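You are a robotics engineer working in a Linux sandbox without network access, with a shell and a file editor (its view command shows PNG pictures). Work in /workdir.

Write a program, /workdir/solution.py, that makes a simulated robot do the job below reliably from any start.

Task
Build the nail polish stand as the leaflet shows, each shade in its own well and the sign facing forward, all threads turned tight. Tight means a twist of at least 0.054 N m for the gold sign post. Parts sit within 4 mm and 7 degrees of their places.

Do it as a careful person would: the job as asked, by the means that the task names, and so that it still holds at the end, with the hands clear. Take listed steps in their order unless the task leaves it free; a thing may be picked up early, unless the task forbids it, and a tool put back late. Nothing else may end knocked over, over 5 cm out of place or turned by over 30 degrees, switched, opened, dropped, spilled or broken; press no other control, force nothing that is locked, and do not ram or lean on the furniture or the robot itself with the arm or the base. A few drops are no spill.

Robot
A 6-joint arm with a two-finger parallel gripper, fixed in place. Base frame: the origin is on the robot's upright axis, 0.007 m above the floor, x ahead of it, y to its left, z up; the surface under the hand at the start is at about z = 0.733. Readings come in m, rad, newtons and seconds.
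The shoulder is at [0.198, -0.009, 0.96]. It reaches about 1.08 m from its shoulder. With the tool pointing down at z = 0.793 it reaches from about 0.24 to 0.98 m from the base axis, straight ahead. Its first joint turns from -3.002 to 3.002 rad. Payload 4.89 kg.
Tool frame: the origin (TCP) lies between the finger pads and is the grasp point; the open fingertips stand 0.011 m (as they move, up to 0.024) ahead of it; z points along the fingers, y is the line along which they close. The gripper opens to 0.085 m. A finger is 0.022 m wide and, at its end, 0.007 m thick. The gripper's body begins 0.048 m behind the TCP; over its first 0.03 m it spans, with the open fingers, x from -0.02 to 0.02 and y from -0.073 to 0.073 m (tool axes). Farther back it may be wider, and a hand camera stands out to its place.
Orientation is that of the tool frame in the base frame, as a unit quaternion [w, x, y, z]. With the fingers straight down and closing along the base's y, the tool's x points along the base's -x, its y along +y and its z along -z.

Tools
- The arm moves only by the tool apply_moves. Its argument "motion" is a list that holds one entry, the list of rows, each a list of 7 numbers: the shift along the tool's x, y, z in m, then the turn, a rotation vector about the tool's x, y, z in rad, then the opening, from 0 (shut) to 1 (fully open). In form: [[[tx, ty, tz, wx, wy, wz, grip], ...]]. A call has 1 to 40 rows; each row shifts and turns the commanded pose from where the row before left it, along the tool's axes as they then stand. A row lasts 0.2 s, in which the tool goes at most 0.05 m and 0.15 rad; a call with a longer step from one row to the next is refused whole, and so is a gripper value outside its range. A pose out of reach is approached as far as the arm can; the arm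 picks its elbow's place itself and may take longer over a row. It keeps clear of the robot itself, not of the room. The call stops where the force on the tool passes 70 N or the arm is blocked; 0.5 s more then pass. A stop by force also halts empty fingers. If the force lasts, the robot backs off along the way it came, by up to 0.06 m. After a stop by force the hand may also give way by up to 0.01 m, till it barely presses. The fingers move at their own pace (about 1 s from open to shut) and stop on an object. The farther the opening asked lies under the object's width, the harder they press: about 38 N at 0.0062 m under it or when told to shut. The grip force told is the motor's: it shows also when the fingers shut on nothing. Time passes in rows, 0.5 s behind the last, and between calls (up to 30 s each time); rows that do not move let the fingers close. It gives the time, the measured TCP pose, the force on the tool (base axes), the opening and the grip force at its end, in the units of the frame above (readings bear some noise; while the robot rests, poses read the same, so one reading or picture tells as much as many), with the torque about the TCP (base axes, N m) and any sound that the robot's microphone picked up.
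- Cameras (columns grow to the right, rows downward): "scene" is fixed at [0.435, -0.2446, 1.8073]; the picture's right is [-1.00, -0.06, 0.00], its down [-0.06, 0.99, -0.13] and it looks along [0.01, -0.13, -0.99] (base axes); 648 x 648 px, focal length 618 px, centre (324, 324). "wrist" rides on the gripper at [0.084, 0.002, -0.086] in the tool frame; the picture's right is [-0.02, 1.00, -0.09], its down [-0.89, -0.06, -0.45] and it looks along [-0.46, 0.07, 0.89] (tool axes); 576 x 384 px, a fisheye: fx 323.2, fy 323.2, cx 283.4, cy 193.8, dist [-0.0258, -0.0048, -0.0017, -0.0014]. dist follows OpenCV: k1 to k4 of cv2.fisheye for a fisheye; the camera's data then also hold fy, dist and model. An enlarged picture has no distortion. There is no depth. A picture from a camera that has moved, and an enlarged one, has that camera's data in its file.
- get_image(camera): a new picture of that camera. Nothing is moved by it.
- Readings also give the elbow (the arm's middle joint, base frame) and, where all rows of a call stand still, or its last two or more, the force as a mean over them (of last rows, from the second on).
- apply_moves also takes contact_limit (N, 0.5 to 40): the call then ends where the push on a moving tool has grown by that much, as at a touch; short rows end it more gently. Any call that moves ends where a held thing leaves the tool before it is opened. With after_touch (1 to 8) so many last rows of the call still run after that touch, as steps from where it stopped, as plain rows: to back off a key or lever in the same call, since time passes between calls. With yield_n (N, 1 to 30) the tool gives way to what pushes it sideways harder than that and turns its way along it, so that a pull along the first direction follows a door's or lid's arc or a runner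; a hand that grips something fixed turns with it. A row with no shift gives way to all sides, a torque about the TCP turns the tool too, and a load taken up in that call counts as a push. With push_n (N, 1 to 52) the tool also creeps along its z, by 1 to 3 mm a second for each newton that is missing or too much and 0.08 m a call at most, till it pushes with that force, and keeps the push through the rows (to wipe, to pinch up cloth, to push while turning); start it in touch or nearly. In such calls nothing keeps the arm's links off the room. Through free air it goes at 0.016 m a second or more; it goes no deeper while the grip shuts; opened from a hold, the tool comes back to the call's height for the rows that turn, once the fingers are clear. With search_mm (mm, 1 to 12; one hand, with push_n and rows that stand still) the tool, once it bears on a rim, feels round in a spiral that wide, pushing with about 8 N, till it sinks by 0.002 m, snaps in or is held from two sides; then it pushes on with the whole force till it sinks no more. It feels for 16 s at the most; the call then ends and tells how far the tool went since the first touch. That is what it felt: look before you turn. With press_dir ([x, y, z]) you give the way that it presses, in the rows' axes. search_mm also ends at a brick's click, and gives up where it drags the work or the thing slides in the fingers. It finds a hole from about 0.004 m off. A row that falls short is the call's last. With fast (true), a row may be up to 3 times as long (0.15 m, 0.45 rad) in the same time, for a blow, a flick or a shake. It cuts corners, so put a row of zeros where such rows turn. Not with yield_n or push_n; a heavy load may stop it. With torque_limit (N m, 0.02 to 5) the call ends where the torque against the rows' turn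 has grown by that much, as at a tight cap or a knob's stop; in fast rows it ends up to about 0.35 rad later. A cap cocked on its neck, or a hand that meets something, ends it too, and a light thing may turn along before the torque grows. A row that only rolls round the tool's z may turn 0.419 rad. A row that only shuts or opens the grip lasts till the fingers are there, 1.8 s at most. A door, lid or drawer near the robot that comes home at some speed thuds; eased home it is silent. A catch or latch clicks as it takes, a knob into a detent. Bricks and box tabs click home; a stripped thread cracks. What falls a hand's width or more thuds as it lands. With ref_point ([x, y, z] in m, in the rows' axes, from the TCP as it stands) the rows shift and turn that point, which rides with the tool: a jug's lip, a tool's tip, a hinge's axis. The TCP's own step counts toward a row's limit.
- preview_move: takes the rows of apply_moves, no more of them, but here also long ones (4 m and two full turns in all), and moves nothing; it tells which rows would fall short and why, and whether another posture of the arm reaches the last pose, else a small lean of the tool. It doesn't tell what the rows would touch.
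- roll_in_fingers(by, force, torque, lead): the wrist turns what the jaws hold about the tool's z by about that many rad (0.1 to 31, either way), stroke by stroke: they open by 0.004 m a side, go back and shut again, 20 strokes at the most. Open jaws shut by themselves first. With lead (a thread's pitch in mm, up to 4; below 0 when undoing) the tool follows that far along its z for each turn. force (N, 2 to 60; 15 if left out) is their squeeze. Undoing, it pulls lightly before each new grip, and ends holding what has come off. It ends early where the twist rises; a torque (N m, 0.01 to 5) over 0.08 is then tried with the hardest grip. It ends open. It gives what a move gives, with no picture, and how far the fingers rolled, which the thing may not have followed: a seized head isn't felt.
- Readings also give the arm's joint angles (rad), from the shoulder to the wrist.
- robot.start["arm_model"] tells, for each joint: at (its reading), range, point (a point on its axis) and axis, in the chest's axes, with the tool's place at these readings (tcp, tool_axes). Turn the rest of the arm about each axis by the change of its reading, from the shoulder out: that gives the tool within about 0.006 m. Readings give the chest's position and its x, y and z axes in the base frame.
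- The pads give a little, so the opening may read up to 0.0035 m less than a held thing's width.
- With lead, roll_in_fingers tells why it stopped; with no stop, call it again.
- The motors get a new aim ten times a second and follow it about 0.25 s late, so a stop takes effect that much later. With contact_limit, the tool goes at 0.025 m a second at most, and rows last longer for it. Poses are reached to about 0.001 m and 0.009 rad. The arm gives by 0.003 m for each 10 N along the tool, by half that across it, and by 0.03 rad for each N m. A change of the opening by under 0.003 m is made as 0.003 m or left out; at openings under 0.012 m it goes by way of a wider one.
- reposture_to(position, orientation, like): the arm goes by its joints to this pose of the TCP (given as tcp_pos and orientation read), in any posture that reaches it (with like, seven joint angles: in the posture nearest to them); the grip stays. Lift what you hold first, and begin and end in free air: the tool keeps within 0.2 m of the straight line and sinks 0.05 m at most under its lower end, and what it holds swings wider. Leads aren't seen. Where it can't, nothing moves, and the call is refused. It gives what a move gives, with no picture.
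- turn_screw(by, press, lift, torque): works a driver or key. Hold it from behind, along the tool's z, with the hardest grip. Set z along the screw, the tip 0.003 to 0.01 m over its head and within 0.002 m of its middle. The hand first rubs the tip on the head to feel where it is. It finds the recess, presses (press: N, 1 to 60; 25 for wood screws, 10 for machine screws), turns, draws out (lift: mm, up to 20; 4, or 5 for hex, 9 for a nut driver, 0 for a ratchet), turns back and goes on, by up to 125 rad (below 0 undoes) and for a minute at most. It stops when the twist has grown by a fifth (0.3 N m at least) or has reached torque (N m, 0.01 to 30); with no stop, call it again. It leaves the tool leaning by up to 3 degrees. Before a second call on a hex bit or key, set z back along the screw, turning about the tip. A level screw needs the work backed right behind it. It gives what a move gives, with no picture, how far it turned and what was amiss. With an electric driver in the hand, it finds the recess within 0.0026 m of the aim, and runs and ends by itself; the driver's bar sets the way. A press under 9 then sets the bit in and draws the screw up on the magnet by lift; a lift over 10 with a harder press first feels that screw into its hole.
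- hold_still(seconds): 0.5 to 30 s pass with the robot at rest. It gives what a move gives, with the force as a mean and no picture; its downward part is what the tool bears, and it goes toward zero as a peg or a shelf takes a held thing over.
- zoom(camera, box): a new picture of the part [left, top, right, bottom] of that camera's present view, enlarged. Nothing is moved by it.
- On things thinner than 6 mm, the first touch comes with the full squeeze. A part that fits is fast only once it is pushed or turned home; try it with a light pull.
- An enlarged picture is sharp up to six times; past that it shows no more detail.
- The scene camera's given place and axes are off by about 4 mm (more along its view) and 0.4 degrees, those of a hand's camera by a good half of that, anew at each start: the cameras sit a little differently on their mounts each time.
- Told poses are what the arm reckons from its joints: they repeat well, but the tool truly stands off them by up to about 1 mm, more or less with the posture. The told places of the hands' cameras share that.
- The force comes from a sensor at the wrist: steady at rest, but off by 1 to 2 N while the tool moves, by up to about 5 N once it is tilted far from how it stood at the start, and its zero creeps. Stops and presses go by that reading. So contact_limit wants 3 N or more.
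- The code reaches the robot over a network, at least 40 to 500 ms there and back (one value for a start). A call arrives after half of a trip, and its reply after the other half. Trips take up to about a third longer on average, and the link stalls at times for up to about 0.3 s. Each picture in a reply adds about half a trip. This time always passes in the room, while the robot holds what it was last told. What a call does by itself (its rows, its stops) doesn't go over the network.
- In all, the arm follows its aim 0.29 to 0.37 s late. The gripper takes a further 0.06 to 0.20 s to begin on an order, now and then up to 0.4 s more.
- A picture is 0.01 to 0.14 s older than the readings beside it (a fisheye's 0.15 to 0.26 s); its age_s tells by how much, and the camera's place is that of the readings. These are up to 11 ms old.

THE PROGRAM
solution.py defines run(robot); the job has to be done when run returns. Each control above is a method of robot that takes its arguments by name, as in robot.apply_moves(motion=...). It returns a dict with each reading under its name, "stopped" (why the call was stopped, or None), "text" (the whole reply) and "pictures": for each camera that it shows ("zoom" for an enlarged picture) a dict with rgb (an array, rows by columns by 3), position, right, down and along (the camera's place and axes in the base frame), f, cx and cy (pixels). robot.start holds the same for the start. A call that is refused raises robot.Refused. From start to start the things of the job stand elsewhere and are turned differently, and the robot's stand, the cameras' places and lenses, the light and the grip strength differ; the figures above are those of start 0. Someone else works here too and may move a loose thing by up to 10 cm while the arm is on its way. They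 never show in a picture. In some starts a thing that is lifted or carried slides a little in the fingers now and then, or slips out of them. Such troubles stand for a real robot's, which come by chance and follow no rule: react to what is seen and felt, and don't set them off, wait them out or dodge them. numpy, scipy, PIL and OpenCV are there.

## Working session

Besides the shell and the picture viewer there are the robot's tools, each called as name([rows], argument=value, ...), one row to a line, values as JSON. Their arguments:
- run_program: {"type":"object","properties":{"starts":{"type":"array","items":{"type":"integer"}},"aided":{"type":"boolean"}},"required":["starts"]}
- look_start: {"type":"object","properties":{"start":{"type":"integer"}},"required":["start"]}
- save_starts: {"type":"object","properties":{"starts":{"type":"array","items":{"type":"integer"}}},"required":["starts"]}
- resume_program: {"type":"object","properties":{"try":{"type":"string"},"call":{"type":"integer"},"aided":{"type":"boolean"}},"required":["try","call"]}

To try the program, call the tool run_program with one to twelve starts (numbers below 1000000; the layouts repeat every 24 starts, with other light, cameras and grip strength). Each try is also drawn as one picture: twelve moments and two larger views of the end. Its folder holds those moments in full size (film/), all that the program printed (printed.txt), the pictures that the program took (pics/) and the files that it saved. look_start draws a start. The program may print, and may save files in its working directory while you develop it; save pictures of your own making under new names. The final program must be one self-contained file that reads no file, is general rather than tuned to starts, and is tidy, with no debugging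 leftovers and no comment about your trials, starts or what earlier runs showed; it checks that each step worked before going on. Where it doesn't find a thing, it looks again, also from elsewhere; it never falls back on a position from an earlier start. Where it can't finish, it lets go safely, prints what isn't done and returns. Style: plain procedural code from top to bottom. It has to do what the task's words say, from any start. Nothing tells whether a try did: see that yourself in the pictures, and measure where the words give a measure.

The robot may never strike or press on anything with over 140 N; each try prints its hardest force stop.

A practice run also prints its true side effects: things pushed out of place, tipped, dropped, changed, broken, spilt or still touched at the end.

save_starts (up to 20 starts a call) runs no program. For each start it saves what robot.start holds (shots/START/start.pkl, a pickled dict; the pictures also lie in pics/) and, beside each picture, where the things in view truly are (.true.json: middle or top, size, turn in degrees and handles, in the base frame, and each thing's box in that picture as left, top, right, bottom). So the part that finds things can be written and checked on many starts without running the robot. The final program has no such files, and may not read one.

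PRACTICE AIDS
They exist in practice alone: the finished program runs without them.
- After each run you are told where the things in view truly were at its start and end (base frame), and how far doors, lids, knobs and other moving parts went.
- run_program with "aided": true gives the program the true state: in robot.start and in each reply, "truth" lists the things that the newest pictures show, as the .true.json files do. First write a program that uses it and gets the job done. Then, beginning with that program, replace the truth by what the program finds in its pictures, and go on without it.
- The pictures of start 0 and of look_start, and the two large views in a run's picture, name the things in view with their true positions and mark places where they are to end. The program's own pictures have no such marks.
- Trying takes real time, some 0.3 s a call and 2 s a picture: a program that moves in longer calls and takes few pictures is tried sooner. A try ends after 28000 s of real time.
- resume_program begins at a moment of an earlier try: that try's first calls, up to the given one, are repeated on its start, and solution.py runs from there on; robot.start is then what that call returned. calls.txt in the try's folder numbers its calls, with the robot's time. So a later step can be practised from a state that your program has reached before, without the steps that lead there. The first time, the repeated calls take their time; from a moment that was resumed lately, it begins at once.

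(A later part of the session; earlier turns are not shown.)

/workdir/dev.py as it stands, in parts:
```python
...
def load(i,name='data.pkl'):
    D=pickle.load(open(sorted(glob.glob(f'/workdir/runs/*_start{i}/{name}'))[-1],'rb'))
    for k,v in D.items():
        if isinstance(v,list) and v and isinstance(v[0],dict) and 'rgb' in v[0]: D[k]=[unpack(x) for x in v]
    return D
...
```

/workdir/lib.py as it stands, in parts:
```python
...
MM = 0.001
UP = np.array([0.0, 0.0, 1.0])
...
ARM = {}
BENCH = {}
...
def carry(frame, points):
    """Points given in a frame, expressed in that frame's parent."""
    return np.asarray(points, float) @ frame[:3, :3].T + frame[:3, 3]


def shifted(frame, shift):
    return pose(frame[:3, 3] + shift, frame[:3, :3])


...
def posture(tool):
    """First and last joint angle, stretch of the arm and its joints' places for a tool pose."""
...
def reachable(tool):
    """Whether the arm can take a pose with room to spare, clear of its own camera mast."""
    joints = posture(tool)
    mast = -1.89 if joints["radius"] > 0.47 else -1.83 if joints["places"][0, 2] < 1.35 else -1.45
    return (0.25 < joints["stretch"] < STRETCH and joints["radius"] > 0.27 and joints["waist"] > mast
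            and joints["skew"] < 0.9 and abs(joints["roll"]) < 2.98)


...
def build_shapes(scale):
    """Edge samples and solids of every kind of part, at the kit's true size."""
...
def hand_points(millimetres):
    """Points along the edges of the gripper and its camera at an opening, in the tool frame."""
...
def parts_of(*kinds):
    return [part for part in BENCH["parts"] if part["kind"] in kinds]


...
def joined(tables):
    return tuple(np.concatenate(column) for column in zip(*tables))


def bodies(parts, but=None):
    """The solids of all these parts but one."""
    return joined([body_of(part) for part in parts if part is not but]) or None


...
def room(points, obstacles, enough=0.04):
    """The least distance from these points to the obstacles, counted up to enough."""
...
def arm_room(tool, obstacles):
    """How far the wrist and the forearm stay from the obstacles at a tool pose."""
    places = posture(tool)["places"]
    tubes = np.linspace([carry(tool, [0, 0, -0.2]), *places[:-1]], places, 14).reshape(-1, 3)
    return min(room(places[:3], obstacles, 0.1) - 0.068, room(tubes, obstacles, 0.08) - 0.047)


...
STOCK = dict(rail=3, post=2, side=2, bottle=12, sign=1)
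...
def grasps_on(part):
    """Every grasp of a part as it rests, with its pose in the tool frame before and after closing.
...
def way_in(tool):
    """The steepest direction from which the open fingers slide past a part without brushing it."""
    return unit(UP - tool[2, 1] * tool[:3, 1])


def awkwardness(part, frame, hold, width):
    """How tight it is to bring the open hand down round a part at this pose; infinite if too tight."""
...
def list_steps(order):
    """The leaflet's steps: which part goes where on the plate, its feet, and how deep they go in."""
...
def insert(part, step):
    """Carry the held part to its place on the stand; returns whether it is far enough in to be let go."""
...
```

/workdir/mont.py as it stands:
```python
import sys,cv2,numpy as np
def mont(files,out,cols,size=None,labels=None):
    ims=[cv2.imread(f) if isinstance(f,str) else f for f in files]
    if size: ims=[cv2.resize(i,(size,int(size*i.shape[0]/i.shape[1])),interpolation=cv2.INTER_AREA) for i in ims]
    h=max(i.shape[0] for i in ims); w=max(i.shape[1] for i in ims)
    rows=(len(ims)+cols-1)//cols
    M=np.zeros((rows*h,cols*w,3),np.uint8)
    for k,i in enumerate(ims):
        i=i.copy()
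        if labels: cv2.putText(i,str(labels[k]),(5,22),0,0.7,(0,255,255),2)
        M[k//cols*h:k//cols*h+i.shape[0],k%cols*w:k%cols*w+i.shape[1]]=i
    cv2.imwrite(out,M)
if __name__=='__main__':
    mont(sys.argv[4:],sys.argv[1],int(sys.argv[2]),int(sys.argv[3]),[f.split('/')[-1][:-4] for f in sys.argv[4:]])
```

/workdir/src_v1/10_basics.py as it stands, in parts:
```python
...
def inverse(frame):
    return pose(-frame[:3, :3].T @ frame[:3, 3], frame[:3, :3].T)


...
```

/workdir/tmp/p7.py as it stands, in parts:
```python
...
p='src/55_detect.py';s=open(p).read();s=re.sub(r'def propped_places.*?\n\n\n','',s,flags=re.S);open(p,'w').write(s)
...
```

View /workdir/tmp/a.png

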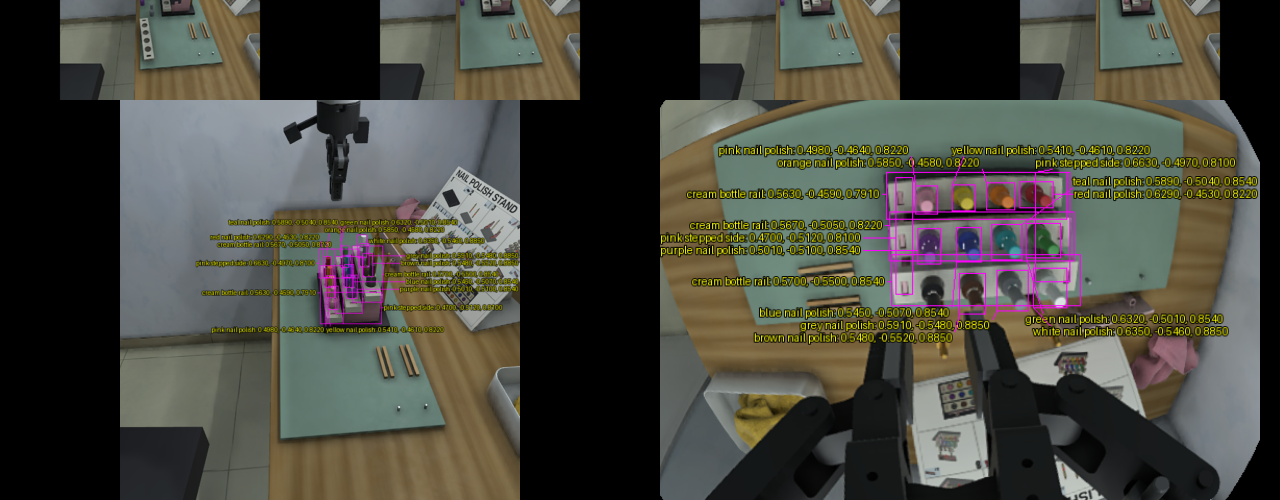

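```bash
cd /workdir && cat > tmp/x1.py <<'EOF'
import sys;sys.path.insert(0,'/workdir')
from dev import *
import lib;from lib import *
import collections
def st(path):
    a,b,_=pickle.load(open(path,'rb'));ARM.update(a);BENCH.update(b);build_shapes(b['scale']);return list_steps(b['order'])
def why(part,frame,hold,width):
    tool=frame@inverse(hold)
    if tool[2,2]>-.45: return 'flat',0
    if not(reachable(tool) and reachable(shifted(tool,UP*.07))): j=posture(shifted(tool,UP*.07));return 'reach',j['stretch']
    hand=carry(tool,hand_points(round(width/MM)));floors=parts_of('mat','plate')
    r=room(hand,bodies([dict(part,pose=frame)]),.004)
    if r<.0007: return 'self',r
    r=room(hand,bodies(floors),.004)
    if r<.0007: return 'floor',r
    others=bodies(parts_of('leaflet',*STOCK),part)
    g=[min(room(hand+way_in(tool)*r,others,.015) for r in(0,.015,.04)),room(hand,bodies(parts_of('leaflet')))-.015,arm_room(tool,joined([others,bodies(floors)]))-.005]
    if min(g)<.0015: return ['others','leaf','arm'][int(np.argmin(g))],min(g)
    return 'ok',awkwardness(part,frame,hold,width)
if __name__=='__main__':
  steps=st('runs/026_start36/state_483.pkl');p=parts_of('sign')[0];print(p['pose'],inverse(BENCH['plate']['pose'])@BENCH['back'])
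  C=collections.Counter()
  for g in grasps_on(p):
    w=[why(p,p['pose'],g['take'],g['across']+s) for s in(.016,)][0];C[w[0]]+=1
    T=p['pose']@inverse(g['take'])
    if w[0] not in('flat','reach'): print(w,round(g['cost'],2),T[:3,2],T[:3,0],round(posture(T)['stretch'],3))
  print(C)
EOF
export OMP_NUM_THREADS=1 OPENBLAS_NUM_THREADS=1; python3 tmp/x1.py | sed 's/np.float64//' | cut -c1-150 | sort | awk 'NR%3==0 || /ok|Counter|^\[/' | head -50
```

```text
 [ 0.     -0.      1.      0.7413]
 [-0.     -0.      1.     -0.0278]
('arm', (-0.009839981403669023)) 1.75 [ 0.2088 -0.2532 -0.9446] [0.9561 0.256  0.1428] 0.979
('arm', (-0.015298632456087143)) 2.2 [ 0.745   0.2594 -0.6146] [-0.6322 -0.0195 -0.7745] 0.978
('arm', (-0.016844083653968663)) 0.9 [ 0.765   0.1687 -0.6216] [-0.607  -0.1338 -0.7833] 0.971
('arm', (-0.021600471486267453)) 1.4 [ 0.3494 -0.2121 -0.9127] [0.9141 0.291  0.2823] 0.975
('arm', (-0.023739286789625284)) 2.35 [ 0.8311  0.2594 -0.492 ] [ 0.5138 -0.0195  0.8577] 0.967
('arm', (-0.026132511341435263)) 1.1 [ 0.5514  0.1216 -0.8253] [0.806  0.1777 0.5646] 0.984
('arm', (-0.02842939334214691)) 1.05 [ 0.8471  0.1868 -0.4976] [-0.4859 -0.1071 -0.8674] 0.967
('arm', (-0.02893461821543319)) 1.9 [ 0.3494 -0.2121 -0.9127] [0.9141 0.291  0.2823] 0.958
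('arm', (-0.03050000208698556)) 1.7 [ 0.785   0.0779 -0.6146] [-0.5818 -0.2481 -0.7745] 0.953
('arm', (-0.03101643901037351)) 2.2 [ 0.3781 -0.3422 -0.8602] [0.9053 0.3312 0.2661] 0.967
('arm', (-0.03299175511506104)) 1.4 [ 0.765   0.1687 -0.6216] [-0.607  -0.1338 -0.7833] 0.957
('arm', (-0.03321938464866246)) 2.2 [ 0.785   0.0779 -0.6146] [0.5818 0.2481 0.7745] 0.968
('arm', (-0.03616602937045481)) 1.55 [ 0.6892  0.04   -0.7235] [-0.6926 -0.257  -0.674 ] 0.958
('arm', (-0.037249130837361796)) 1.9 [ 0.578   0.0011 -0.8161] [0.7878 0.2601 0.5583] 0.955
('arm', (-0.03808787069009274)) 1.55 [ 0.8471  0.1868 -0.4976] [-0.4859 -0.1071 -0.8674] 0.953
('arm', (-0.03947324188140804)) 2.05 [ 0.4821 -0.1662 -0.8602] [0.8517 0.3194 0.4155] 0.941
('arm', (-0.039830587953701604)) 1.9 [ 0.0936 -0.4248 -0.9004] [0.9765 0.2153 0.    ] 0.974
('arm', (-0.040790578422413515)) 1.75 [ 0.4537 -0.0378 -0.8903] [-0.8653 -0.2573 -0.4301] 0.97
('arm', (-0.042832945073726876)) 2.8 [-0.1484 -0.6995 -0.699 ] [-0.9763 -0.009   0.2162] 0.989
('arm', (-0.04462923173275009)) 2.15 [ 0.8787  0.0432 -0.4753] [0.4307 0.3575 0.8287] 0.946
('arm', (-0.05076135609833526)) 2.15 [-0.0008 -0.6904 -0.7235] [ 0.9875  0.1134 -0.1093] 0.981
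('arm', (-0.051203637856539065)) 2.35 [-0.0257 -0.5774 -0.8161] [ 0.9837  0.1305 -0.1233] 0.977
('arm', (-0.05247127860757373)) 2.5 [ 0.8045 -0.0107 -0.5938] [0.5572 0.3599 0.7483] 0.922
('arm', (-0.053411609781182846)) 2.0 [ 0.8045 -0.0107 -0.5938] [-0.5572 -0.3599 -0.7483] 0.937
('arm', (-0.05455359274929444)) 2.35 [ 0.7122 -0.0644 -0.699 ] [0.6712 0.3542 0.6512] 0.954
('arm', (-0.05462589782066025)) 2.2 [ 0.3781 -0.3422 -0.8602] [-0.9053 -0.3312 -0.2661] 0.93
('arm', (-0.05520985834282144)) 1.7 [ 0.6039 -0.1166 -0.7885] [0.7701 0.3406 0.5394] 0.945
('arm', (-0.05552117626131371)) 2.5 [ 0.8045 -0.0107 -0.5938] [0.5572 0.3599 0.7483] 0.953
('arm', (-0.05620789284754909)) 2.35 [ 0.2661 -0.513  -0.8161] [0.9474 0.2953 0.1233] 0.928
('arm', (-0.05633595477955946)) 1.85 [ 0.7122 -0.0644 -0.699 ] [0.6712 0.3542 0.6512] 0.938
('arm', (-0.05777353591334792)) 2.65 [ 0.5342 -0.4029 -0.7432] [-0.8265 -0.4337 -0.359 ] 0.933
('arm', (-0.05804465342761359)) 2.5 [ 0.4047 -0.4631 -0.7885] [0.897  0.3686 0.2439] 0.947
('arm', (-0.058777946311818256)) 2.0 [ 0.4047 -0.4631 -0.7885] [-0.897  -0.3686 -0.2439] 0.928
('arm', (-0.058897715457033636)) 1.4 [ 0.578   0.0011 -0.8161] [0.7878 0.2601 0.5583] 0.97
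('arm', (-0.05986223726431646)) 2.65 [ 0.291  -0.626  -0.7235] [-0.9437 -0.3124 -0.1093] 0.913
('arm', (-0.060163713486220474)) 2.2 [ 0.6039 -0.1166 -0.7885] [-0.7701 -0.3406 -0.5394] 0.929
('arm', (-0.06034411908873861)) 1.85 [ 0.5091 -0.2888 -0.8108] [-0.8386 -0.3786 -0.3917] 0.933
('arm', (-0.06195662186446017)) 2.65 [ 0.8787  0.0432 -0.4753] [0.4307 0.3575 0.8287] 0.931
('arm', (-0.06271015401175906)) 2.6 [ 0.8405 -0.1741 -0.513 ] [-0.5118 -0.5658 -0.6465] 0.917
('arm', (-0.06297234895808472)) 1.85 [ 0.2661 -0.513  -0.8161] [0.9474 0.2953 0.1233] 0.947
('arm', (-0.06313869174526332)) 2.15 [ 0.5342 -0.4029 -0.7432] [-0.8265 -0.4337 -0.359 ] 0.915
('arm', (-0.06328526992994468)) 2.2 [ 0.6039 -0.1166 -0.7885] [-0.7701 -0.3406 -0.5394] 0.962
('arm', (-0.06409092359090135)) 2.3 [ 0.6517 -0.3335 -0.6812] [-0.7373 -0.489  -0.466 ] 0.909
('arm', (-0.06544429677349348)) 2.65 [ 0.5342 -0.4029 -0.7432] [0.8265 0.4337 0.359 ] 0.897
('arm', (-0.06574404673311013)) 2.5 [ 0.6287 -0.229  -0.7432] [-0.7531 -0.4175 -0.5084] 0.942
('arm', (-0.06635869992184548)) 1.9 [ 0.578   0.0011 -0.8161] [0.7878 0.2601 0.5583] 0.987
('arm', (-0.06693059964211508)) 2.65 [-0.0008 -0.6904 -0.7235] [ 0.9875  0.1134 -0.1093] 0.96
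('arm', (-0.0677016127086307)) 2.6 [ 0.6725 -0.4278 -0.6039] [0.7231 0.5536 0.4131] 0.899
```

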